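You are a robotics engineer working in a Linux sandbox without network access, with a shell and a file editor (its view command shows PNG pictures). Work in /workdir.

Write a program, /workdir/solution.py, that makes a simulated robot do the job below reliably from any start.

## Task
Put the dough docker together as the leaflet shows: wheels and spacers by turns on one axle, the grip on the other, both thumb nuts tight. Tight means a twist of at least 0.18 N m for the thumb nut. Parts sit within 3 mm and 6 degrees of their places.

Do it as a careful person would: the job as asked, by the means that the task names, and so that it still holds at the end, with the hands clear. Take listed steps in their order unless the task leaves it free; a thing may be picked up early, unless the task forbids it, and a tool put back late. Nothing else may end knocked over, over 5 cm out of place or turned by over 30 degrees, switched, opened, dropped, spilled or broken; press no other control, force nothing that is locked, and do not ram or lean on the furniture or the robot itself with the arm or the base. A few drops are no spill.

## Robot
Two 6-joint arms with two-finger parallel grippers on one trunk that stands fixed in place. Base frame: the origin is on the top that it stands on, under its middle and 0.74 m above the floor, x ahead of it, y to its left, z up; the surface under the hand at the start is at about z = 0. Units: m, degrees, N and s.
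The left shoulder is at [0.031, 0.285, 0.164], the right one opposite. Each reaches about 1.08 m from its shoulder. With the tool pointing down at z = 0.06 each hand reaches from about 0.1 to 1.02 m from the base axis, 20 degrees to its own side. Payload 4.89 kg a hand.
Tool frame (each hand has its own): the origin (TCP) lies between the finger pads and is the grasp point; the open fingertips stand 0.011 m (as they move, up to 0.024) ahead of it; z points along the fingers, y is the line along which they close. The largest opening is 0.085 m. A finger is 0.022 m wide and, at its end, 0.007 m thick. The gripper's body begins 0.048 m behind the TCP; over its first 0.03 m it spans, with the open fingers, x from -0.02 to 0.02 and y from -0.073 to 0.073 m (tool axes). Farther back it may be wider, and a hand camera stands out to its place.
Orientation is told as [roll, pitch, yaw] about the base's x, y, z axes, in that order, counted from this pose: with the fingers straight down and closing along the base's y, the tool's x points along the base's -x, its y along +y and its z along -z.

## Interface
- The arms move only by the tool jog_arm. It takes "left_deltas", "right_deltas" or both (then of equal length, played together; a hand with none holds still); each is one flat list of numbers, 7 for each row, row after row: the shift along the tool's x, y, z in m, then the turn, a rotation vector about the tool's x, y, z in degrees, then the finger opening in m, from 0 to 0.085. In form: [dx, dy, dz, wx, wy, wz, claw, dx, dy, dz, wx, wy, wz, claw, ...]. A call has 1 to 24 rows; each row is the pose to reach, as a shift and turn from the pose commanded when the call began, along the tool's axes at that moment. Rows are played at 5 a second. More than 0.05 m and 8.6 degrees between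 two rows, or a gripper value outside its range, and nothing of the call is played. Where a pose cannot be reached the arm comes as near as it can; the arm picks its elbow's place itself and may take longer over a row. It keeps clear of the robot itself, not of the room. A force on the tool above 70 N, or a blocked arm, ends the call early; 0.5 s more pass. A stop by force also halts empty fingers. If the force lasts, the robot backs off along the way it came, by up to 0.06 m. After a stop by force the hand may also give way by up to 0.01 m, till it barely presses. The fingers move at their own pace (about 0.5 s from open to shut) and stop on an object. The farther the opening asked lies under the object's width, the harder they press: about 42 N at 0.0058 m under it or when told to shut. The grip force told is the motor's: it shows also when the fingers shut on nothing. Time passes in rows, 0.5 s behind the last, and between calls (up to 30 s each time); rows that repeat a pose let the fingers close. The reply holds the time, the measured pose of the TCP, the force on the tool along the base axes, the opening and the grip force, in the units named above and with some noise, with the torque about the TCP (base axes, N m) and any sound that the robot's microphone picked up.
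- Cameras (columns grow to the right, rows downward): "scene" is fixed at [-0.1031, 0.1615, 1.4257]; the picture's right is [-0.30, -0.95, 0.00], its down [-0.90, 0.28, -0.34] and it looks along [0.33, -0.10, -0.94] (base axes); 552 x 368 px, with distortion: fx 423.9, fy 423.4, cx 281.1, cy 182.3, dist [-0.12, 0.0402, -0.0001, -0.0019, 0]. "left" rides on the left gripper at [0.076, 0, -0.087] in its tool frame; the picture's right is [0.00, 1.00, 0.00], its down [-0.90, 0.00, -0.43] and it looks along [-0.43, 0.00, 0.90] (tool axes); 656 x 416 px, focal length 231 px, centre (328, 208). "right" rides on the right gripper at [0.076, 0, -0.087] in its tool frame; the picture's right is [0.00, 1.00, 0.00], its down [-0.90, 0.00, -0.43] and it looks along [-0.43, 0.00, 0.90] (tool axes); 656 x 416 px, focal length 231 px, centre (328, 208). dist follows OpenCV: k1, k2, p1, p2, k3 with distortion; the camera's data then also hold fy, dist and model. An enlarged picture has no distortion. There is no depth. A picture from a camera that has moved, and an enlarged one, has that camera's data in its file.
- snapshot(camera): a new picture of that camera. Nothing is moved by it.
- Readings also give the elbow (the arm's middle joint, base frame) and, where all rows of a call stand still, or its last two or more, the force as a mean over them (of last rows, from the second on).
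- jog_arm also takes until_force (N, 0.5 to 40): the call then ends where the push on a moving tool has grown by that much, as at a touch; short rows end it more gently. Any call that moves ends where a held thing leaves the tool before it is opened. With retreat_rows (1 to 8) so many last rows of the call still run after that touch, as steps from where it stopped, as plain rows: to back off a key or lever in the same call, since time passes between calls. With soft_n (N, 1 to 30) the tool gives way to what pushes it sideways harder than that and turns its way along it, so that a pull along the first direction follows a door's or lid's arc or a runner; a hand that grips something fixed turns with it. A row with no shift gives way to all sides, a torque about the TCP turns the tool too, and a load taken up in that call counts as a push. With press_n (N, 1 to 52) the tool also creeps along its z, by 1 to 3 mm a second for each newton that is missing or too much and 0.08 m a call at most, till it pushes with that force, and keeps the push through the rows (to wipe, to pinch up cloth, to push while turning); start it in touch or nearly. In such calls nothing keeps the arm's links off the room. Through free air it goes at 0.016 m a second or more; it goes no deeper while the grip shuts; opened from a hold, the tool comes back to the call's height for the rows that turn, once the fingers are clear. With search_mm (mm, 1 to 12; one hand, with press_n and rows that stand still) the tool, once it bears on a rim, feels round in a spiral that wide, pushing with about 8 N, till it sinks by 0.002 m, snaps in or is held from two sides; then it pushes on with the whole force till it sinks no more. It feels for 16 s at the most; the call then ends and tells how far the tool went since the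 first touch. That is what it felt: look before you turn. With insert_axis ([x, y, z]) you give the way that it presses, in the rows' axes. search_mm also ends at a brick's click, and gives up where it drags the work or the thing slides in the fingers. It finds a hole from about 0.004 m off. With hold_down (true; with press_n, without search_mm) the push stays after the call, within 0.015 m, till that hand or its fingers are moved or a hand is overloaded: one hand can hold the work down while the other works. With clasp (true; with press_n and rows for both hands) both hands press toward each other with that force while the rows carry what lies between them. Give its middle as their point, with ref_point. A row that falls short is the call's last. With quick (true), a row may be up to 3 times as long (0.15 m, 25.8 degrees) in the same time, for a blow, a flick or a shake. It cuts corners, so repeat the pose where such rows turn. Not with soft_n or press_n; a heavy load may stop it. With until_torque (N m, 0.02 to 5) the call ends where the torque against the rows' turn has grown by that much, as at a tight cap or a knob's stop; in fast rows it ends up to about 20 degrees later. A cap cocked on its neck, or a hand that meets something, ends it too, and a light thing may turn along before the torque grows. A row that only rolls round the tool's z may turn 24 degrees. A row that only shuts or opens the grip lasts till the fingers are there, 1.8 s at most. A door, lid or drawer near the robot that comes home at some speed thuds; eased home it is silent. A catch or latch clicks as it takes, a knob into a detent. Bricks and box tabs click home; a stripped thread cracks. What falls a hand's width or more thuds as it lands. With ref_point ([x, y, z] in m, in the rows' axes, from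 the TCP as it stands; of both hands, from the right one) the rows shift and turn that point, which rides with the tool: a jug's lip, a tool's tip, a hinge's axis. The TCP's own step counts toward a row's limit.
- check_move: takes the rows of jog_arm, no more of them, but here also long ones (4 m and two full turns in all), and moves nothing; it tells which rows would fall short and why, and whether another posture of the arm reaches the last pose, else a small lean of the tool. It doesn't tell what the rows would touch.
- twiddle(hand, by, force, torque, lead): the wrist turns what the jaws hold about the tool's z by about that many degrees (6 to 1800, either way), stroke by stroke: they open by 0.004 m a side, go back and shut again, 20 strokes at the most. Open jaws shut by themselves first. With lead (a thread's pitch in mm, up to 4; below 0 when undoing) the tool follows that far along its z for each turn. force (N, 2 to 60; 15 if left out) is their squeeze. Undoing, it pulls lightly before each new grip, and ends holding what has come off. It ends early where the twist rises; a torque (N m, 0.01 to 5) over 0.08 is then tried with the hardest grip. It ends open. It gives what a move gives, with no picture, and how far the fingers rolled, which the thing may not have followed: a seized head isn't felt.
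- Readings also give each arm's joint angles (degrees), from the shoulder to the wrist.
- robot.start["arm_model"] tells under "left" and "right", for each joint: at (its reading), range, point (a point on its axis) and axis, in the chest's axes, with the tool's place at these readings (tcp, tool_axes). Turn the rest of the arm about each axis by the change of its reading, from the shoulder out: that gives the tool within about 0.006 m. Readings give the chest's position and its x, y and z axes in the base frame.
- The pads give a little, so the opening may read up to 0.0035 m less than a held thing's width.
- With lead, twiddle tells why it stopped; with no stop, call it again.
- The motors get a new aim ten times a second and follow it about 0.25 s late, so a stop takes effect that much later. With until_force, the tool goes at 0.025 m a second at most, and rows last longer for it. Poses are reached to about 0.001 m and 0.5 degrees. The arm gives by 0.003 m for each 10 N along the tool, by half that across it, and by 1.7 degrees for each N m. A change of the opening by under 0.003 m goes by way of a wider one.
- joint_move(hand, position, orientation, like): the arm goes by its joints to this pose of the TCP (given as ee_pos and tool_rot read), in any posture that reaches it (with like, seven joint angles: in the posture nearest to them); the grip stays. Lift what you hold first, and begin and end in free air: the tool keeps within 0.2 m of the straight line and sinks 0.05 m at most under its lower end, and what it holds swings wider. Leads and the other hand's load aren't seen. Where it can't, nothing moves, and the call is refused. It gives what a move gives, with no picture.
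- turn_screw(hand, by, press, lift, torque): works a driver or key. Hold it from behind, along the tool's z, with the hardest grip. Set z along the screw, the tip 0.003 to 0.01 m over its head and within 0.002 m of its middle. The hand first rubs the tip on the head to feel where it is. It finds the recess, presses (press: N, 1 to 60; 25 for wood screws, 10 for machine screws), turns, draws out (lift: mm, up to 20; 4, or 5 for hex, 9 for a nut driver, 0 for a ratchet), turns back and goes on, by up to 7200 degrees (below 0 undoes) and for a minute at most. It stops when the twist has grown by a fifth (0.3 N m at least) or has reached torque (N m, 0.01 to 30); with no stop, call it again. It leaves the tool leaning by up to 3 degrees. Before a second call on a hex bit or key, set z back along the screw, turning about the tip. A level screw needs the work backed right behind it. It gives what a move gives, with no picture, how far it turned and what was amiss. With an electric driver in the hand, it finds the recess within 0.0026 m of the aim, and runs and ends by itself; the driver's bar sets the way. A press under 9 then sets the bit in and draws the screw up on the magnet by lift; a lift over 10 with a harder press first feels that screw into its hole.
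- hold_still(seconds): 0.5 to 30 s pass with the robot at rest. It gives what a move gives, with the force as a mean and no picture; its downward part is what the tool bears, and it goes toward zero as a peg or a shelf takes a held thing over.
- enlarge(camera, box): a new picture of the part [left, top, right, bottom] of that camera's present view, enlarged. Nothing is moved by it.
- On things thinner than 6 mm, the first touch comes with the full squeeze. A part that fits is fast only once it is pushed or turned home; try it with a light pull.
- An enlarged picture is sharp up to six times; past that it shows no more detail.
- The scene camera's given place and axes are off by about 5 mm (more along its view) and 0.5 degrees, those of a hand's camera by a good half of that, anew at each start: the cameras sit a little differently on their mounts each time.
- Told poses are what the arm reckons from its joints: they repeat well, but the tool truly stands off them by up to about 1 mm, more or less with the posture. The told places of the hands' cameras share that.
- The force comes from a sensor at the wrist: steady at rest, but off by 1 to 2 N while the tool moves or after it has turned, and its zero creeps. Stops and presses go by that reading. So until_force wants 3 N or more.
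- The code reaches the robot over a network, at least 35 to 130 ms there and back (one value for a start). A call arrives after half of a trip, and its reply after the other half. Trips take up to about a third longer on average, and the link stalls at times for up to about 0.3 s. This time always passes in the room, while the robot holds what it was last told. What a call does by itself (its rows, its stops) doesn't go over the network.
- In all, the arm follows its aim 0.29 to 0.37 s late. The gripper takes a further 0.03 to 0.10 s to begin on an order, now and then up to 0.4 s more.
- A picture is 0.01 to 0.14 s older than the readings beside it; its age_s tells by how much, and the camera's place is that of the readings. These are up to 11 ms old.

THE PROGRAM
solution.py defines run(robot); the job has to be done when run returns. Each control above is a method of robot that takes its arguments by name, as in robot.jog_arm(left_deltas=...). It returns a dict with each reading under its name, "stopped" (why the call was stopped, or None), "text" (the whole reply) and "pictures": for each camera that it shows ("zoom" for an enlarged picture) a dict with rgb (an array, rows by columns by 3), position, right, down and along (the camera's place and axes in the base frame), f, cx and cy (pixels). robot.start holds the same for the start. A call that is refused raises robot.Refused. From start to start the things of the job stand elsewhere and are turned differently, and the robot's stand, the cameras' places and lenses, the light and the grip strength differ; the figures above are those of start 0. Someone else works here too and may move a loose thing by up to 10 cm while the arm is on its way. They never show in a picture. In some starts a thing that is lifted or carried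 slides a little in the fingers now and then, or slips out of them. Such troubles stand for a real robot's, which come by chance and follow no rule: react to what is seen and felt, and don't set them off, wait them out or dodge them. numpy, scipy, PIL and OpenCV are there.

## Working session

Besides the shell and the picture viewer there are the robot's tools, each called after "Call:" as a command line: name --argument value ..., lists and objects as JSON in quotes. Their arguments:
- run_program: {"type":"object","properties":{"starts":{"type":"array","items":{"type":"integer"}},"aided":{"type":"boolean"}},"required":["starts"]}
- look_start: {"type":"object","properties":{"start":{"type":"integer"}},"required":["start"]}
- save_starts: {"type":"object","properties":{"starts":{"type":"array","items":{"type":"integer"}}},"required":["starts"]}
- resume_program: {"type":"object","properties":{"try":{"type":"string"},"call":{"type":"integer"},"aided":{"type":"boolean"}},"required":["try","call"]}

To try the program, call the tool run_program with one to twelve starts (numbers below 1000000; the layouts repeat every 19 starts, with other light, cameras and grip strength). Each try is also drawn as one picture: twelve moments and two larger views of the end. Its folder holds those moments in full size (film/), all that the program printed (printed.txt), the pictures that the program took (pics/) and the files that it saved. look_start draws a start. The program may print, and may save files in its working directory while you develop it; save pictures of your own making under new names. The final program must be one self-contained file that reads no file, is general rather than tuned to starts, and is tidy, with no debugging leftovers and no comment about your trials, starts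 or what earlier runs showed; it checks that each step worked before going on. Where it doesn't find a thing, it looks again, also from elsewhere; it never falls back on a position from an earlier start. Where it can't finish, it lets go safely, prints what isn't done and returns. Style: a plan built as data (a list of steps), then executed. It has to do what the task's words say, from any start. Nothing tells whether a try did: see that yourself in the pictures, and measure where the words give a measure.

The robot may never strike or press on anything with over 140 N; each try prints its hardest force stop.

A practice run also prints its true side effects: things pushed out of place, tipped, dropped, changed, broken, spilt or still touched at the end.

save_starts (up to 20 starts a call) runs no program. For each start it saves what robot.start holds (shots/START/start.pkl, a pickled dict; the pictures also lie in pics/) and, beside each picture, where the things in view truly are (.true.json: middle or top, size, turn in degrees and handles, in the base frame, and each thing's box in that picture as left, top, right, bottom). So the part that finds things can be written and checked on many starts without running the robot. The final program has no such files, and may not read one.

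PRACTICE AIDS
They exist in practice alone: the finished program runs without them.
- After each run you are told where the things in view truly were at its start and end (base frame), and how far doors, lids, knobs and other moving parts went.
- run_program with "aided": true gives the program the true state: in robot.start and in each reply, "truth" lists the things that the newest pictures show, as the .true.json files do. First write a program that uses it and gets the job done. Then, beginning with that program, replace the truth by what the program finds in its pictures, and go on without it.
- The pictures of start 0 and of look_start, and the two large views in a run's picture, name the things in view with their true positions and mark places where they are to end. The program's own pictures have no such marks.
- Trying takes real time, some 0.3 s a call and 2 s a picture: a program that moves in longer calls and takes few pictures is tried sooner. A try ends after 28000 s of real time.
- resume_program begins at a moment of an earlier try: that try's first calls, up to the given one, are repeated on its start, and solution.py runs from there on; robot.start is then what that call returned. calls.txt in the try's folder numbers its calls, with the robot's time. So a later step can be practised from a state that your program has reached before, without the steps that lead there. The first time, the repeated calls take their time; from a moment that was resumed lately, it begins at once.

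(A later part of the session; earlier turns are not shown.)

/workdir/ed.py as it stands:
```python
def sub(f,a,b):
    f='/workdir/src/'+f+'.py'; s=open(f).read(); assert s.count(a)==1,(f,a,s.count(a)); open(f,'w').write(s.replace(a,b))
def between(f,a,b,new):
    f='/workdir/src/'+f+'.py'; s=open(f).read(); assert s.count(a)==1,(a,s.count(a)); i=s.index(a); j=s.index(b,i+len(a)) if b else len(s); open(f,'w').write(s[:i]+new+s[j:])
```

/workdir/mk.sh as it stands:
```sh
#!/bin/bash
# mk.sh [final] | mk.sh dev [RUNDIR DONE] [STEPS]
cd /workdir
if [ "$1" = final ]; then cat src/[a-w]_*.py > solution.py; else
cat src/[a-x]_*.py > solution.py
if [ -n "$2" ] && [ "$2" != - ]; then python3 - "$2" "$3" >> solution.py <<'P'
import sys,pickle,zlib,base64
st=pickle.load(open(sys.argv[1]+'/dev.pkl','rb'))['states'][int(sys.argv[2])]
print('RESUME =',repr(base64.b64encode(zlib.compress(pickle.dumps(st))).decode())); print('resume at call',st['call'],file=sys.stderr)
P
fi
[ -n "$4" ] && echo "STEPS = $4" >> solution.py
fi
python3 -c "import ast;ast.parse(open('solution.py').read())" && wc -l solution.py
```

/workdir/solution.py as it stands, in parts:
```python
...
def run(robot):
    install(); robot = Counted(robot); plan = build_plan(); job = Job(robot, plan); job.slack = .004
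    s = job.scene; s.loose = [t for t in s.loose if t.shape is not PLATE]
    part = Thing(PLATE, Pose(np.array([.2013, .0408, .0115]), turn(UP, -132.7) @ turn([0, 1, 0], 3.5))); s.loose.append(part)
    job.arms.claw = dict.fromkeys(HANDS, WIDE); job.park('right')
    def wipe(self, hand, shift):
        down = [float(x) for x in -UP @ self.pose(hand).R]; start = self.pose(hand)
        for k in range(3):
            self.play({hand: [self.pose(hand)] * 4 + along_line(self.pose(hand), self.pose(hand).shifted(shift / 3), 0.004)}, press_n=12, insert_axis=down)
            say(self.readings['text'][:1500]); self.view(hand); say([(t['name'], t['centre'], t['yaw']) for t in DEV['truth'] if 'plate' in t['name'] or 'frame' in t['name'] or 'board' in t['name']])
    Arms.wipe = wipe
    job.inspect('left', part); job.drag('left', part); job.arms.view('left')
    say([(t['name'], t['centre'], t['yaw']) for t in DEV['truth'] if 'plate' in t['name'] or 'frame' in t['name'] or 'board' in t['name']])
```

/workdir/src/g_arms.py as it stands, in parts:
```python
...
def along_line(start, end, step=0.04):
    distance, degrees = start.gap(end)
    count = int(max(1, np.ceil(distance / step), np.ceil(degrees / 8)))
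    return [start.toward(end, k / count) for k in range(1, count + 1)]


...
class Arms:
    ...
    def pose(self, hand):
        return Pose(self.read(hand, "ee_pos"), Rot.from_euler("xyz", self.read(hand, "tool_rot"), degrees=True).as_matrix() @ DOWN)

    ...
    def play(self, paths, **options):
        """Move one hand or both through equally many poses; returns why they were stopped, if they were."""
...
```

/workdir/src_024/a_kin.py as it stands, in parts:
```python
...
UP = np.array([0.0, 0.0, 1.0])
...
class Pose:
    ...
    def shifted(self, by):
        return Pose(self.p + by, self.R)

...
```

View /workdir/runs/026_start127/film.png

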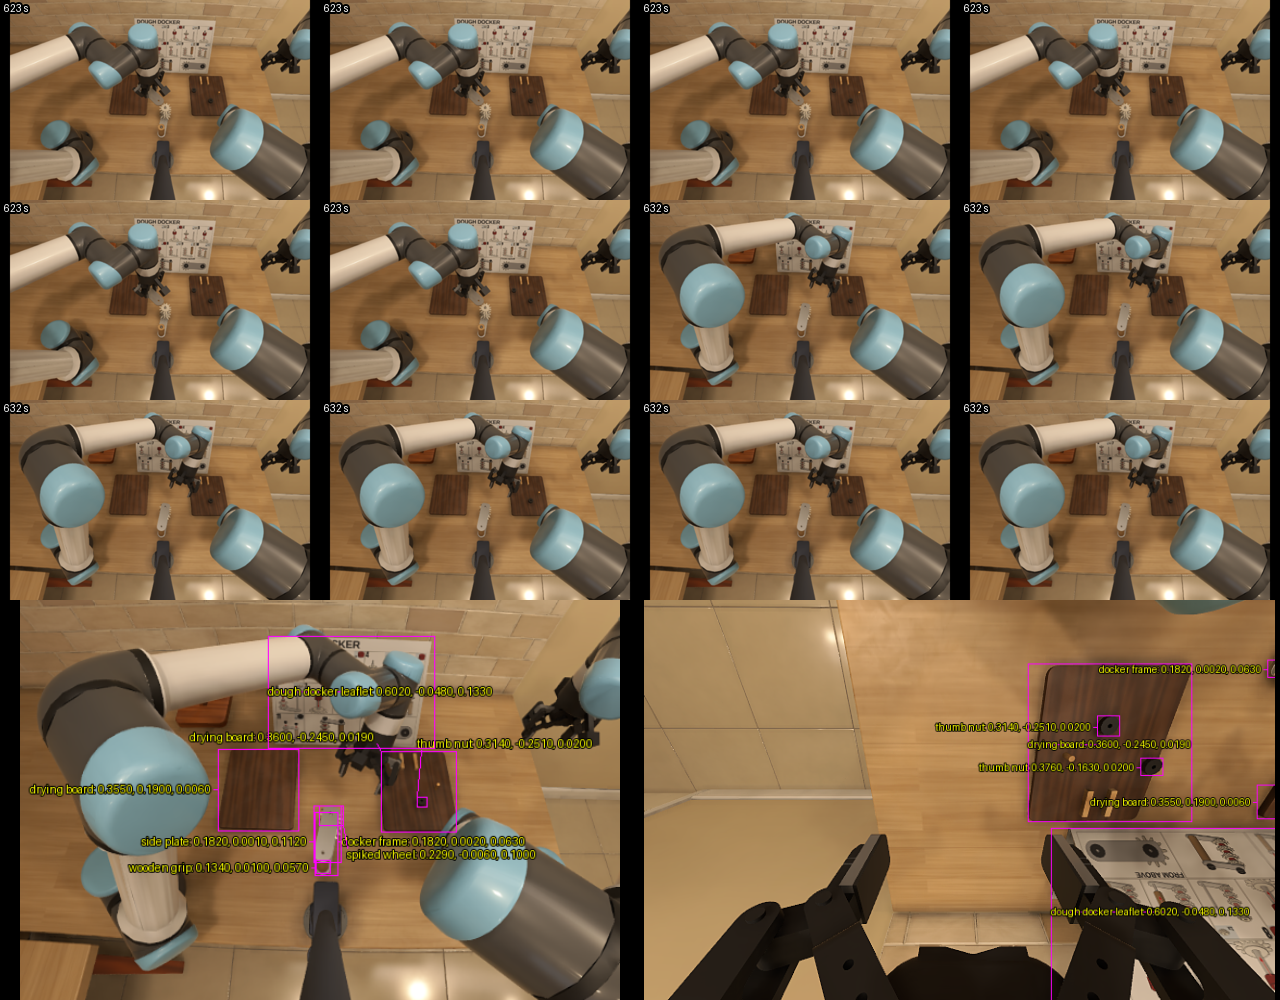

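Call:
resume_program --try "024_start127" --call 457 --aided true

```text
start 127: the program crashed; ended at 637 s after 8 calls; force stops 0; side effects: none; picture: runs/027_start127/film.png
truly, at the start (base frame, m): docker frame middle [0.182, 0.003, 0.063], turned 171.0 degrees; spiked wheel middle [0.2, 0.283, 0.008], turned 121.0 degrees; spacer middle [0.33, -0.065, 0.007], turned -30.0 degrees; spiked wheel middle [0.182, 0.183, 0.008], turned -64.0 degrees; spacer middle [0.161, -0.182, 0.007], turned 128.0 degrees; spiked wheel middle [0.376, 0.31, 0.014], turned 160.0 degrees; spacer middle [0.199, -0.281, 0.007], turned 111.0 degrees; spiked wheel middle [0.363, 0.181, 0.02], turned -21.0 degrees; wooden grip middle [0.324, -0.335, 0.064], turned -125.0 degrees; side plate middle [0.445, -0.229, 0.027], turned -89.0 degrees; thumb nut middle [0.376, -0.163, 0.02], turned 65.0 degrees; thumb nut middle [0.314, -0.251, 0.02], turned -26.0 degrees; dough docker leaflet middle [0.602, -0.048, 0.133], turned -90.0 degrees; drying board middle [0.355, 0.19, 0.006], turned -90.0 degrees; drying board middle [0.36, -0.245, 0.019], turned -89.0 degrees; rack foot middle [0.645, 0.4, 0.013], turned -90.0 degrees
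truly, at the end (base frame, m): docker frame middle [0.182, 0.002, 0.063], turned 171.0 degrees; spiked wheel middle [0.229, -0.007, 0.042], turned 81.0 degrees; spiked wheel middle [0.23, -0.006, 0.071], turned 20.0 degrees; spiked wheel middle [0.229, -0.006, 0.1], turned 129.0 degrees; spiked wheel middle [0.229, -0.007, 0.013], turned 38.0 degrees; wooden grip middle [0.134, 0.009, 0.057], turned -57.0 degrees; side plate middle [0.207, 0.048, 0.003], turned 171.0 degrees; thumb nut middle [0.376, -0.163, 0.02], turned 65.0 degrees; thumb nut middle [0.314, -0.251, 0.02], turned -26.0 degrees; drying board middle [0.36, -0.245, 0.019], turned -89.0 degrees; dough docker leaflet middle [0.602, -0.048, 0.133], turned -90.0 degrees; drying board middle [0.355, 0.191, 0.006], turned -90.0 degrees
Traceback (most recent call last):
  File "solution.py", line 2259, in run
    job.inspect('left', part); job.drag('left', part); job.arms.view('left')
    ~~~~~~~~~~~^^^^^^^^^^^^^^
  File "solution.py", line 2161, in g
    out = f(*a, **k); after(out, *a, **k); return out
  File "solution.py", line 1664, in inspect
    raise Lost(f"the {part.shape.name} is not where it was")
<run_path>.Lost: the side plate is not where it was
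```

```bash
cd /workdir && cat runs/027_start127/log.txt | grep -v "^right_\|^chest\|joint\|elbow" | cut -c1-420
```

```text
cat: runs/027_start127/log.txt: No such file or directory
```

```bash
cd /workdir && tail -3 runs/027_start127/calls.txt; sed -i 's/Pose(np.array(\[.2013, .0408, .0115\]), turn(UP, -132.7) @ turn(\[0, 1, 0\], 3.5))/upright([.207, .048, .0025], 171)/' solution.py && tail -12 solution.py | head -4
```

```text
463 635.1 s check_move
464 637.4 s jog_arm
465 637.4 s enlarge
    install(); robot = Counted(robot); plan = build_plan(); job = Job(robot, plan); job.slack = .004
    s = job.scene; s.loose = [t for t in s.loose if t.shape is not PLATE]
    part = Thing(PLATE, upright([.207, .048, .0025], 171)); s.loose.append(part)
    job.arms.claw = dict.fromkeys(HANDS, WIDE); job.park('right')
```

Call:
resume_program --try "027_start127" --call 465 --aided true

```text
start 127: the program ran to its end; ended at 662 s after 20 calls; force stops 0; side effects: none; picture: runs/028_start127/film.png
truly, at the start (base frame, m): docker frame middle [0.182, 0.003, 0.063], turned 171.0 degrees; spiked wheel middle [0.2, 0.283, 0.008], turned 121.0 degrees; spacer middle [0.33, -0.065, 0.007], turned -30.0 degrees; spiked wheel middle [0.182, 0.183, 0.008], turned -64.0 degrees; spacer middle [0.161, -0.182, 0.007], turned 128.0 degrees; spiked wheel middle [0.376, 0.31, 0.014], turned 160.0 degrees; spacer middle [0.199, -0.281, 0.007], turned 111.0 degrees; spiked wheel middle [0.363, 0.181, 0.02], turned -21.0 degrees; wooden grip middle [0.324, -0.335, 0.064], turned -125.0 degrees; side plate middle [0.445, -0.229, 0.027], turned -89.0 degrees; thumb nut middle [0.376, -0.163, 0.02], turned 65.0 degrees; thumb nut middle [0.314, -0.251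, 0.02], turned -26.0 degrees; dough docker leaflet middle [0.602, -0.048, 0.133], turned -90.0 degrees; drying board middle [0.355, 0.19, 0.006], turned -90.0 degrees; drying board middle [0.36, -0.245, 0.019], turned -89.0 degrees; rack foot middle [0.645, 0.4, 0.013], turned -90.0 degrees
truly, at the end (base frame, m):
```

```bash
cd /workdir && cat runs/028_start127/log.txt | grep -v "^right_\|^chest\|joint\|elbow" | cut -c1-420
```

```text
[326 644s] inspect left side plate [207.   47.6   4. ] tilt 0 yaw 171.0 m 0.78 err [-0.  -0.4  1. ] ttilt 180
[330 653s] felt something [ 0.1 -0.2  6.6] F [-1.2 -0.9  0.2]
[331 656s] clock: 655.6
left_ee_pos: [0.173, 0.058, 0.0288]
left_tool_rot: [0.3, -0.1, -89.9]
left_ft_force: [3.0, -2.2, 10.3]
left_ft_torque: [0.16, -0.14, -0.03]
left_opening: 0.0
left_grasp_force: 21.0
head pan, tilt: [1.3, 62.4]
[332 656s] [('docker frame', [0.182, 0.002, 0.063], 171.0), ('side plate', [0.195, 0.054, 0.002], 171.0), ('drying board', [0.355, 0.191, 0.006], -90.0), ('drying board', [0.36, -0.245, 0.019], -89.0)]
[333 658s] clock: 658.1
left_ee_pos: [0.1589, 0.0664, 0.0288]
left_tool_rot: [0.3, -0.1, -89.9]
left_ft_force: [2.8, -2.8, 11.2]
left_ft_torque: [0.2, -0.19, -0.04]
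left_opening: 0.0
left_grasp_force: 21.6
head pan, tilt: [1.3, 62.4]
[334 658s] [('docker frame', [0.182, 0.002, 0.063], 171.0), ('side plate', [0.181, 0.063, 0.002], 171.0), ('drying board', [0.355, 0.191, 0.006], -90.0), ('drying board', [0.36, -0.245, 0.019], -89.0)]
[335 661s] clock: 660.7
left_ee_pos: [0.1444, 0.0752, 0.0288]
left_tool_rot: [0.4, -0.1, -89.9]
left_ft_force: [3.0, -2.1, 10.8]
left_ft_torque: [0.16, -0.23, -0.01]
left_opening: 0.0
left_grasp_force: 21.0
head pan, tilt: [1.3, 62.4]
[336 661s] [('docker frame', [0.182, 0.002, 0.063], 171.0), ('side plate', [0.166, 0.072, 0.002], 171.0), ('drying board', [0.355, 0.191, 0.006], -90.0), ('drying board', [0.36, -0.245, 0.019], -89.0)]
[338 662s] [('docker frame', [0.182, 0.002, 0.063], 171.0), ('side plate', [0.166, 0.072, 0.002], 171.0), ('drying board', [0.355, 0.191, 0.006], -90.0), ('drying board', [0.36, -0.245, 0.019], -89.0)]
```

```bash
cd /workdir && python3 - <<'E'
from ed import *
between('g_arms','    def search(self, hand):','    def set_claw','''    def press(self, hand, path, force, **options):
        """Move through poses while the tool presses down."""
        self.play({hand: path}, press_n=force, insert_axis=[float(x) for x in -UP @ self.pose(hand).R], **options)

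    def search(self, hand):
        """Press down lightly and feel round in a small spiral till the tool sinks."""
        self.press(hand, [self.pose(hand)] * 2, 6, search_mm=2)

    def wipe(self, hand, shift):
        """Press down, and then shift the tool."""
        start = self.pose(hand)
        self.press(hand, [start] * 4 + along_line(start, start.shifted(shift), 0.004), 12)

''')
E
./mk.sh dev
```

```text
2248 solution.py
```

Call:
run_program --starts '[134,136,138,139,143,144,145]' --aided true

```text
start 134: the program ran to its end; ended at 920 s after 582 calls; force stops 0; side effects: none; picture: runs/029_start134/film.png
truly, at the start (base frame, m): docker frame middle [0.215, 0.055, 0.063], turned 164.0 degrees; spiked wheel middle [0.235, 0.356, 0.016], turned 176.0 degrees; spacer middle [0.163, -0.107, 0.01], turned -64.0 degrees; spiked wheel middle [0.125, 0.208, 0.008], turned 49.0 degrees; spacer middle [0.221, -0.166, 0.019], turned -88.0 degrees; spiked wheel middle [0.352, 0.252, 0.02], turned 114.0 degrees; spacer middle [0.113, -0.171, 0.007], turned 168.0 degrees; spiked wheel middle [0.313, 0.158, 0.02], turned -123.0 degrees; wooden grip middle [0.404, -0.25, 0.064], turned 17.0 degrees; side plate middle [0.391, -0.147, 0.027], turned -88.0 degrees; thumb nut middle [0.333, -0.073, 0.02], turned 83.0 degrees; thumb nut middle [0.282, -0.173, 0.02], turned 8.0 degrees; dough docker leaflet middle [0.554, 0.039, 0.133], turned -88.0 degrees; rack foot middle [0.595, 0.45, 0.013], turned -90.0 degrees; drying board middle [0.306, -0.165, 0.019], turned -88.0 degrees; drying board middle [0.291, 0.237, 0.006], turned -99.0 degrees
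truly, at the end (base frame, m): docker frame middle [0.213, 0.056, 0.063], turned 161.0 degrees; spiked wheel middle [0.259, 0.041, 0.1], turned 131.0 degrees; spacer middle [0.259, 0.041, 0.085], turned -89.0 degrees; spiked wheel middle [0.259, 0.04, 0.071], turned 146.0 degrees; spacer middle [0.259, 0.041, 0.027], turned -57.0 degrees; spiked wheel middle [0.259, 0.041, 0.042], turned 175.0 degrees; spacer middle [0.259, 0.041, 0.056], turned 133.0 degrees; spiked wheel middle [0.259, 0.04, 0.013], turned -78.0 degrees; wooden grip middle [0.167, 0.071, 0.057], turned 21.0 degrees; side plate middle [0.213, 0.056, 0.112], turned 161.0 degrees; thumb nut middle [0.168, 0.071, 0.122], turned 80.0 degrees; thumb nut middle [0.259, 0.04, 0.122], turned 12.0 degrees; rack foot middle [0.595, 0.45, 0.013], turned -90.0 degrees; drying board middle [0.291, 0.237, 0.006], turned -99.0 degrees; drying board middle [0.306, -0.165, 0.019], turned -88.0 degrees
222 slide on: wheel, wheel axle, 92 mm up: the left hand did not arrive: stopped in row 12 (left hand): the held thing left the tool; the commanded pose is now the measured one
582 end after 11 steps; sim 920 cpu 196 real 1933 mem 368

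start 136: the program ran to its end; ended at 1013 s after 648 calls; force stops 0; side effects: none; picture: runs/029_start136/film.png
truly, at the start (base frame, m): docker frame middle [0.249, -0.041, 0.063], turned 8.0 degrees; spiked wheel middle [0.279, 0.14, 0.02], turned -69.0 degrees; spacer middle [0.237, -0.15, 0.019], turned 87.0 degrees; spiked wheel middle [0.309, 0.04, 0.008], turned -17.0 degrees; spacer middle [0.276, -0.21, 0.019], turned 159.0 degrees; spiked wheel middle [0.391, 0.2, 0.02], turned 131.0 degrees; spacer middle [0.259, -0.322, 0.019], turned -139.0 degrees; spiked wheel middle [0.432, 0.074, 0.008], turned -61.0 degrees; wooden grip middle [0.44, -0.308, 0.064], turned 124.0 degrees; side plate middle [0.42, -0.209, 0.027], turned -88.0 degrees; thumb nut middle [0.352, -0.129, 0.02], turned -130.0 degrees; thumb nut middle [0.337, -0.209, 0.02], turned -50.0 degrees; dough docker leaflet middle [0.608, -0.019, 0.133], turned -89.0 degrees; drying board middle [0.356, 0.203, 0.006], turned -89.0 degrees; rack foot middle [0.645, 0.4, 0.013], turned -90.0 degrees
truly, at the end (base frame, m): docker frame middle [0.246, -0.038, 0.063], turned 2.0 degrees; spiked wheel middle [0.198, -0.04, 0.042], turned -29.0 degrees; spiked wheel middle [0.198, -0.04, 0.013], turned 17.0 degrees; spiked wheel middle [0.198, -0.04, 0.1], turned 65.0 degrees; spiked wheel middle [0.198, -0.041, 0.071], turned -55.0 degrees; wooden grip middle [0.294, -0.036, 0.057], turned 173.0 degrees; side plate middle [0.246, -0.038, 0.112], turned 2.0 degrees; thumb nut middle [0.294, -0.036, 0.122], turned -142.0 degrees; thumb nut middle [0.198, -0.04, 0.122], turned -24.0 degrees; drying board middle [0.336, -0.226, 0.019], turned -88.0 degrees;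 drying board middle [0.356, 0.203, 0.006], turned -89.0 degrees; rack foot middle [0.645, 0.4, 0.013], turned -90.0 degrees
251 slide on: wheel, wheel axle, 92 mm up: the wheel is not where it was
648 end after 11 steps; sim 1013 cpu 316 real 2106 mem 579

start 138: the program ran to its end; ended at 1313 s after 801 calls; force stops 0; side effects: none; picture: runs/029_start138/film.png
truly, at the start (base frame, m): docker frame middle [0.316, 0.039, 0.063], turned -66.0 degrees; spiked wheel middle [0.096, 0.259, 0.008], turned 12.0 degrees; spacer middle [0.165, 0.023, 0.007], turned 85.0 degrees; spiked wheel middle [0.18, 0.192, 0.02], turned -79.0 degrees; spacer middle [0.128, -0.091, 0.018], turned -3.0 degrees; spiked wheel middle [0.276, 0.327, 0.02], turned 62.0 degrees; spacer middle [0.093, -0.226, 0.007], turned -162.0 degrees; spiked wheel middle [0.321, 0.204, 0.02], turned -72.0 degrees; wooden grip middle [0.199, -0.255, 0.064], turned -11.0 degrees; side plate middle [0.333, -0.176, 0.027], turned -92.0 degrees; thumb nut middle [0.214, -0.057, 0.008], turned 26.0 degrees; thumb nut middle [0.202, -0.187, 0.02], turned -77.0 degrees; dough docker leaflet middle [0.497, 0.021, 0.133], turned -90.0 degrees; rack foot middle [0.545, 0.45, 0.013], turned -90.0 degrees; drying board middle [0.255, 0.24, 0.006], turned -90.0 degrees; drying board middle [0.248, -0.188, 0.019], turned -92.0 degrees
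truly, at the end (base frame, m): docker frame middle [0.316, 0.04, 0.063], turned -66.0 degrees; spiked wheel middle [0.079, 0.308, 0.008], turned 12.0 degrees; spacer middle [0.297, 0.084, 0.027], turned 79.0 degrees; spiked wheel middle [0.296, 0.083, 0.071], turned -141.0 degrees; spacer middle [0.296, 0.083, 0.056], turned -83.0 degrees; spiked wheel middle [0.297, 0.084, 0.042], turned 56.0 degrees; spacer middle [0.297, 0.084, 0.085], turned -172.0 degrees; spiked wheel middle [0.296, 0.083, 0.013], turned -96.0 degrees; wooden grip middle [0.199, -0.255, 0.064], turned -11.0 degrees; side plate middle [0.333, -0.176, 0.027], turned -92.0 degrees; thumb nut middle [0.214, -0.057, 0.008], turned 26.0 degrees; thumb nut middle [0.202, -0.187, 0.02], turned -77.0 degrees; rack foot middle [0.545, 0.45, 0.013], turned -90.0 degrees; drying board middle [0.255, 0.24, 0.006], turned -90.0 degrees; drying board middle [0.248, -0.188, 0.019], turned -92.0 degrees
215 slide on: wheel, wheel axle, 92 mm up: the wheel has been moved
299 slide on: wheel, wheel axle, 92 mm up: the wheel is not where it was
382 slide on: wheel, wheel axle, 92 mm up: the wheel is not where it was
465 slide on: wheel, wheel axle, 92 mm up: the wheel is not where it was
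548 slide on: wheel, wheel axle, 92 mm up: the wheel is not where it was
631 slide on: wheel, wheel axle, 92 mm up: the wheel is not where it was
714 slide on: wheel, wheel axle, 92 mm up: the wheel is not where it was
797 slide on: wheel, wheel axle, 92 mm up: the wheel is not where it was
801 NOT done, slide on: wheel, wheel axle, 92 mm up
801 NOT done, slide on: grip, grip axle, 5 mm up
801 NOT done, slide on: side plate, axles, 109 mm up
801 NOT done, screw on: nut, wheel axle, 114 mm up
801 NOT done, screw on: nut, grip axle, 114 mm up
801 end after 6 steps; sim 1313 cpu 875 real 2034 mem 545

start 139: the program ran to its end; ended at 1017 s after 631 calls; force stops 0; side effects: none; picture: runs/029_start139/film.png
truly, at the start (base frame, m): docker frame middle [0.421, 0.036, 0.063], turned -143.0 degrees; spiked wheel middle [0.289, 0.368, 0.015], turned 59.0 degrees; spacer middle [0.132, -0.083, 0.007], turned -118.0 degrees; spiked wheel middle [0.234, 0.216, 0.02], turned 157.0 degrees; spacer middle [0.17, -0.03, 0.007], turned -1.0 degrees; spiked wheel middle [0.412, 0.331, 0.02], turned -167.0 degrees; spacer middle [0.208, -0.261, 0.01], turned 91.0 degrees; spiked wheel middle [0.411, 0.155, 0.02], turned 100.0 degrees; wooden grip middle [0.311, -0.248, 0.064], turned 162.0 degrees; side plate middle [0.44, -0.165, 0.027], turned -90.0 degrees; thumb nut middle [0.332, -0.056, 0.008], turned -81.0 degrees; thumb nut middle [0.325, -0.137, 0.02], turned -147.0 degrees; dough docker leaflet middle [0.605, 0.03, 0.133], turned -90.0 degrees; drying board middle [0.355, -0.18, 0.019], turned -90.0 degrees; drying board middle [0.343, 0.252, 0.006], turned -93.0 degrees; rack foot middle [0.645, 0.45, 0.013], turned -90.0 degrees
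truly, at the end (base frame, m): docker frame middle [0.421, 0.035, 0.063], turned -145.0 degrees; spiked wheel middle [0.461, 0.063, 0.1], turned 97.0 degrees; spiked wheel middle [0.461, 0.063, 0.042], turned 111.0 degrees; spacer middle [0.461, 0.063, 0.027], turned -54.0 degrees; spiked wheel middle [0.46, 0.063, 0.071], turned 127.0 degrees; spiked wheel middle [0.461, 0.063, 0.013], turned 66.0 degrees; wooden grip middle [0.382, 0.008, 0.057], turned 156.0 degrees; side plate middle [0.422, 0.036, 0.112], turned -145.0 degrees; thumb nut middle [0.46, 0.063, 0.122], turned -14.0 degrees; thumb nut middle [0.382, 0.008, 0.122], turned -150.0 degrees; drying board middle [0.344, 0.252, 0.006], turned -93.0 degrees; rack foot middle [0.645, 0.45, 0.013], turned -90.0 degrees; drying board middle [0.355, -0.18, 0.019], turned -90.0 degrees
305 slide on: side plate, axles, 109 mm up: the side plate has been moved
631 end after 11 steps; sim 1017 cpu 224 real 1996 mem 579

start 143: the program ran to its end; ended at 968 s after 669 calls; force stops 0; side effects: none; picture: runs/029_start143/film.png
truly, at the start (base frame, m): docker frame middle [0.194, 0.116, 0.063], turned -95.0 degrees; spiked wheel middle [0.236, 0.4, 0.02], turned -33.0 degrees; spacer middle [0.084, 0.067, 0.007], turned 114.0 degrees; spiked wheel middle [0.319, 0.232, 0.016], turned -64.0 degrees; spacer middle [0.302, -0.125, 0.019], turned -119.0 degrees; spiked wheel middle [0.395, 0.401, 0.02], turned 17.0 degrees; spacer middle [0.283, -0.166, 0.019], turned 16.0 degrees; spiked wheel middle [0.447, 0.274, 0.02], turned -119.0 degrees; wooden grip middle [0.357, -0.172, 0.064], turned -127.0 degrees; side plate middle [0.432, -0.076, 0.027], turned -90.0 degrees; thumb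 nut middle [0.332, -0.026, 0.02], turned -90.0 degrees; thumb nut middle [0.332, -0.084, 0.02], turned -90.0 degrees; rack foot middle [0.645, 0.55, 0.013], turned -90.0 degrees; drying board middle [0.346, -0.091, 0.019], turned -90.0 degrees; dough docker leaflet middle [0.605, 0.13, 0.133], turned -90.0 degrees; drying board middle [0.355, 0.34, 0.006], turned -90.0 degrees
truly, at the end (base frame, m): docker frame middle [0.196, 0.115, 0.063], turned -100.0 degrees; spiked wheel middle [0.204, 0.162, 0.1], turned -66.0 degrees; spacer middle [0.204, 0.162, 0.085], turned 95.0 degrees; spiked wheel middle [0.204, 0.162, 0.071], turned -21.0 degrees; spiked wheel middle [0.203, 0.163, 0.042], turned 7.0 degrees; spiked wheel middle [0.204, 0.163, 0.013], turned -159.0 degrees; wooden grip middle [0.188, 0.068, 0.057], turned -130.0 degrees; side plate middle [0.196, 0.115, 0.112], turned -100.0 degrees; thumb nut middle [0.204, 0.163, 0.122], turned -52.0 degrees; thumb nut middle [0.188, 0.068, 0.122], turned -126.0 degrees; drying board middle [0.355, 0.34, 0.006], turned -90.0 degrees; rack foot middle [0.645, 0.55, 0.013], turned -90.0 degrees
95 slide on: wheel, wheel axle, 34 mm up: the wheel has been moved
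306 slide on: grip, grip axle, 5 mm up: the right hand did not arrive: stopped in row 8 (right hand): the held thing left the tool; the commanded pose is now the measured one
669 end after 11 steps; sim 968 cpu 236 real 2007 mem 369

start 144: the program ran to its end; ended at 938 s after 590 calls; force stops 0; side effects: none; picture: runs/029_start144/film.png
truly, at the start (base frame, m): docker frame middle [0.265, 0.037, 0.063], turned 171.0 degrees; spiked wheel middle [0.215, 0.34, 0.011], turned -157.0 degrees; spacer middle [0.224, -0.108, 0.012], turned 24.0 degrees; spiked wheel middle [0.191, 0.208, 0.008], turned 176.0 degrees; spacer middle [0.184, -0.035, 0.007], turned 90.0 degrees; spiked wheel middle [0.359, 0.379, 0.008], turned 16.0 degrees; spacer middle [0.193, -0.258, 0.007], turned -83.0 degrees; spiked wheel middle [0.386, 0.289, 0.02], turned -147.0 degrees; wooden grip middle [0.317, -0.218, 0.064], turned 59.0 degrees; side plate middle [0.445, -0.147, 0.027], turned -87.0 degrees; thumb nut middle [0.302, -0.049, 0.008], turned -123.0 degrees; thumb nut middle [0.366, -0.151, 0.02], turned 33.0 degrees; dough docker leaflet middle [0.605, 0.027, 0.133], turned -89.0 degrees; drying board middle [0.363, 0.249, 0.006], turned -91.0 degrees; drying board middle [0.361, -0.166, 0.019], turned -87.0 degrees; rack foot middle [0.645, 0.45, 0.013], turned -90.0 degrees
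truly, at the end (base frame, m): docker frame middle [0.269, 0.039, 0.063], turned 169.0 degrees; spiked wheel middle [0.316, 0.03, 0.1], turned -72.0 degrees; spiked wheel middle [0.316, 0.03, 0.071], turned 125.0 degrees; spiked wheel middle [0.315, 0.029, 0.013], turned -19.0 degrees; spiked wheel middle [0.316, 0.03, 0.042], turned -177.0 degrees; wooden grip middle [0.221, 0.047, 0.057], turned 85.0 degrees; side plate middle [0.269, 0.039, 0.112], turned 169.0 degrees; thumb nut middle [0.316, 0.029, 0.122], turned -97.0 degrees; thumb nut middle [0.221, 0.048, 0.122], turned 40.0 degrees; drying board middle [0.363, 0.249, 0.006], turned -91.0 degrees; rack foot middle [0.645, 0.45, 0.013], turned -90.0 degrees; drying board middle [0.361, -0.166, 0.019], turned -88.0 degrees
100 slide on: wheel, wheel axle, 34 mm up: the left hand did not arrive: stopped in row 10 (left hand): the held thing left the tool; the commanded pose is now the measured one
590 end after 11 steps; sim 938 cpu 217 real 1969 mem 365

start 145: the program ran to its end; ended at 787 s after 526 calls; force stops 0; side effects: none; picture: runs/029_start145/film.png
truly, at the start (base frame, m): docker frame middle [0.256, -0.031, 0.063], turned 93.0 degrees; spiked wheel middle [0.268, 0.284, 0.02], turned 144.0 degrees; spacer middle [0.202, -0.181, 0.007], turned -135.0 degrees; spiked wheel middle [0.254, 0.1, 0.02], turned 136.0 degrees; spacer middle [0.233, -0.235, 0.019], turned 50.0 degrees; spiked wheel middle [0.427, 0.265, 0.02], turned 45.0 degrees; spacer middle [0.168, -0.176, 0.007], turned -69.0 degrees; spiked wheel middle [0.438, 0.097, 0.02], turned -128.0 degrees; wooden grip middle [0.3, -0.292, 0.064], turned 180.0 degrees; side plate middle [0.44, -0.215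, 0.027], turned -90.0 degrees; thumb nut middle [0.401, -0.109, 0.008], turned -123.0 degrees; thumb nut middle [0.317, -0.229, 0.02], turned -149.0 degrees; dough docker leaflet middle [0.605, -0.02, 0.133], turned -90.0 degrees; drying board middle [0.353, 0.193, 0.006], turned -88.0 degrees; drying board middle [0.355, -0.23, 0.019], turned -90.0 degrees
truly, at the end (base frame, m): docker frame middle [0.259, -0.031, 0.063], turned 92.0 degrees; spiked wheel middle [0.261, -0.079, 0.042], turned 168.0 degrees; spacer middle [0.261, -0.079, 0.056], turned -130.0 degrees; spiked wheel middle [0.26, -0.079, 0.071], turned 167.0 degrees; spiked wheel middle [0.26, -0.079, 0.013], turned 2.0 degrees; spacer middle [0.26, -0.079, 0.027], turned -78.0 degrees; spiked wheel middle [0.261, -0.079, 0.1], turned -117.0 degrees; wooden grip middle [0.257, 0.017, 0.057], turned -132.0 degrees; side plate middle [0.259, -0.031, 0.112], turned 91.0 degrees; thumb nut middle [0.26, -0.079, 0.122], turned -71.0 degrees; thumb nut middle [0.258, 0.017, 0.122], turned 134.0 degrees; drying board middle [0.355, -0.23, 0.019], turned -90.0 degrees; drying board middle [0.353, 0.193, 0.006], turned -88.0 degrees; rack foot middle [0.645, 0.4, 0.013], turned -90.0 degrees
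526 end after 11 steps; sim 787 cpu 134 real 1568 mem 362
```

```bash
cd /workdir; grep -n "" runs/029_start138/log.txt | sed -n '48,75p' | cut -c1-260; sed -n '290,300p' runs/029_start138/calls.txt; python3 lg.py 029_138:212,215,296,299,379,382
```

```text
48:[172 254s] >>> done, slide on: wheel, wheel axle, 63 mm up
49:[181 265s] inspect right spacer [  91.8 -226.7    7.5] tilt 0 yaw -0.2 m 0.97 err [-1.2 -0.7  0.5] ttilt 180
50:[189 279s] took right lean 15 from vertical 15 opening 21.1 grip 19.8
51:[192 283s] docker 1 [315.6  38.7   0.2] yaw -65.8 n 240 m 0.78 err [-0.4 -1.3 -0.3] ttilt 0
52:[195 286s] in hand shift [ 0.2 -0.2 -0.6] turn [-0.2 -0.5 -0.1] m 0.94
53:[196 286s] docker 2 [315.5  38.9   0.5] yaw -65.8 n 207 m 0.77 err [-0.5 -1.1 -0. ] ttilt 0
54:[200 295s] felt down to 79.8 short [0.2 0.6 1.8] F [-1.2 -1.2  5.2] 
55:[203 298s] docker 1 [315.5  38.9   0.7] yaw -65.9 n 218 m 0.77 err [-0.5 -1.1  0.2] ttilt 0
56:[203 298s] on axle [-0.1  0.1  0.6] tilt 0.3 m 0.94
57:[203 298s] >>> done, slide on: spacer, wheel axle, 79 mm up
58:[212 310s] inspect left wheel [ 96.2 259.1   8. ] tilt 0 yaw 11.8 m 0.80 err [0.2 0.1 0. ] ttilt 0
59:[215 315s] >>> slide on: wheel, wheel axle, 92 mm up: the wheel has been moved
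60:[256 355s] stock False do(315,39,1) gr(199,-255,65) si(333,-176,27) wh(79,308,8) nu(214,-57,8) nu(201,-187,20)
61:[290 417s] stock True do(316,39,-0) gr(199,-255,65) si(333,-176,27) wh(79,308,9) nu(214,-57,8) nu(201,-187,20)
62:[299 457s] >>> slide on: wheel, wheel axle, 92 mm up: the wheel is not where it was
63:[339 497s] stock False do(316,39,-0) gr(199,-255,64) si(333,-176,27) wh(79,308,8) nu(214,-57,8) nu(201,-187,20)
64:[373 559s] stock False do(316,39,-0) gr(199,-255,65) si(333,-176,27) wh(79,308,9) nu(213,-57,8) nu(202,-188,21)
65:[382 599s] >>> slide on: wheel, wheel axle, 92 mm up: the wheel is not where it was
66:[422 638s] stock False do(316,39,-0) gr(199,-255,65) si(333,-176,27) wh(79,308,9) nu(214,-57,9) nu(202,-188,21)
67:[456 700s] stock False do(315,39,-0) gr(199,-255,64) si(333,-176,27) wh(79,308,9) nu(214,-57,8) nu(201,-187,21)
68:[465 740s] >>> slide on: wheel, wheel axle, 92 mm up: the wheel is not where it was
69:[505 780s] stock False do(315,39,-0) gr(198,-256,64) si(333,-176,27) wh(78,308,9) nu(213,-57,8) nu(201,-188,21)
70:[539 843s] stock False do(315,39,-0) gr(198,-256,64) si(332,-176,27) wh(79,308,9) nu(214,-57,8) nu(201,-187,21)
71:[548 883s] >>> slide on: wheel, wheel axle, 92 mm up: the wheel is not where it was
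72:[588 922s] stock False do(316,39,-0) gr(199,-255,65) si(333,-176,28) wh(78,308,8) nu(214,-57,8) nu(202,-188,22)
73:[622 985s] stock False do(316,39,-0) gr(199,-255,65) si(333,-176,27) wh(79,308,9) nu(214,-57,8) nu(201,-187,21)
74:[631 1024s] >>> slide on: wheel, wheel axle, 92 mm up: the wheel is not where it was
75:[671 1062s] stock False do(316,39,-0) gr(198,-256,64) si(333,-176,27) wh(79,308,8) nu(214,-57,8) nu(201,-187,20)
290 417.2 s snapshot
291 447.3 s check_move
292 451.5 s jog_arm
293 451.9 s check_move
294 454.7 s jog_arm
295 454.8 s snapshot
296 454.9 s enlarge
297 455.3 s check_move
298 457.1 s jog_arm
299 457.2 s enlarge
300 460.8 s hold_still
```

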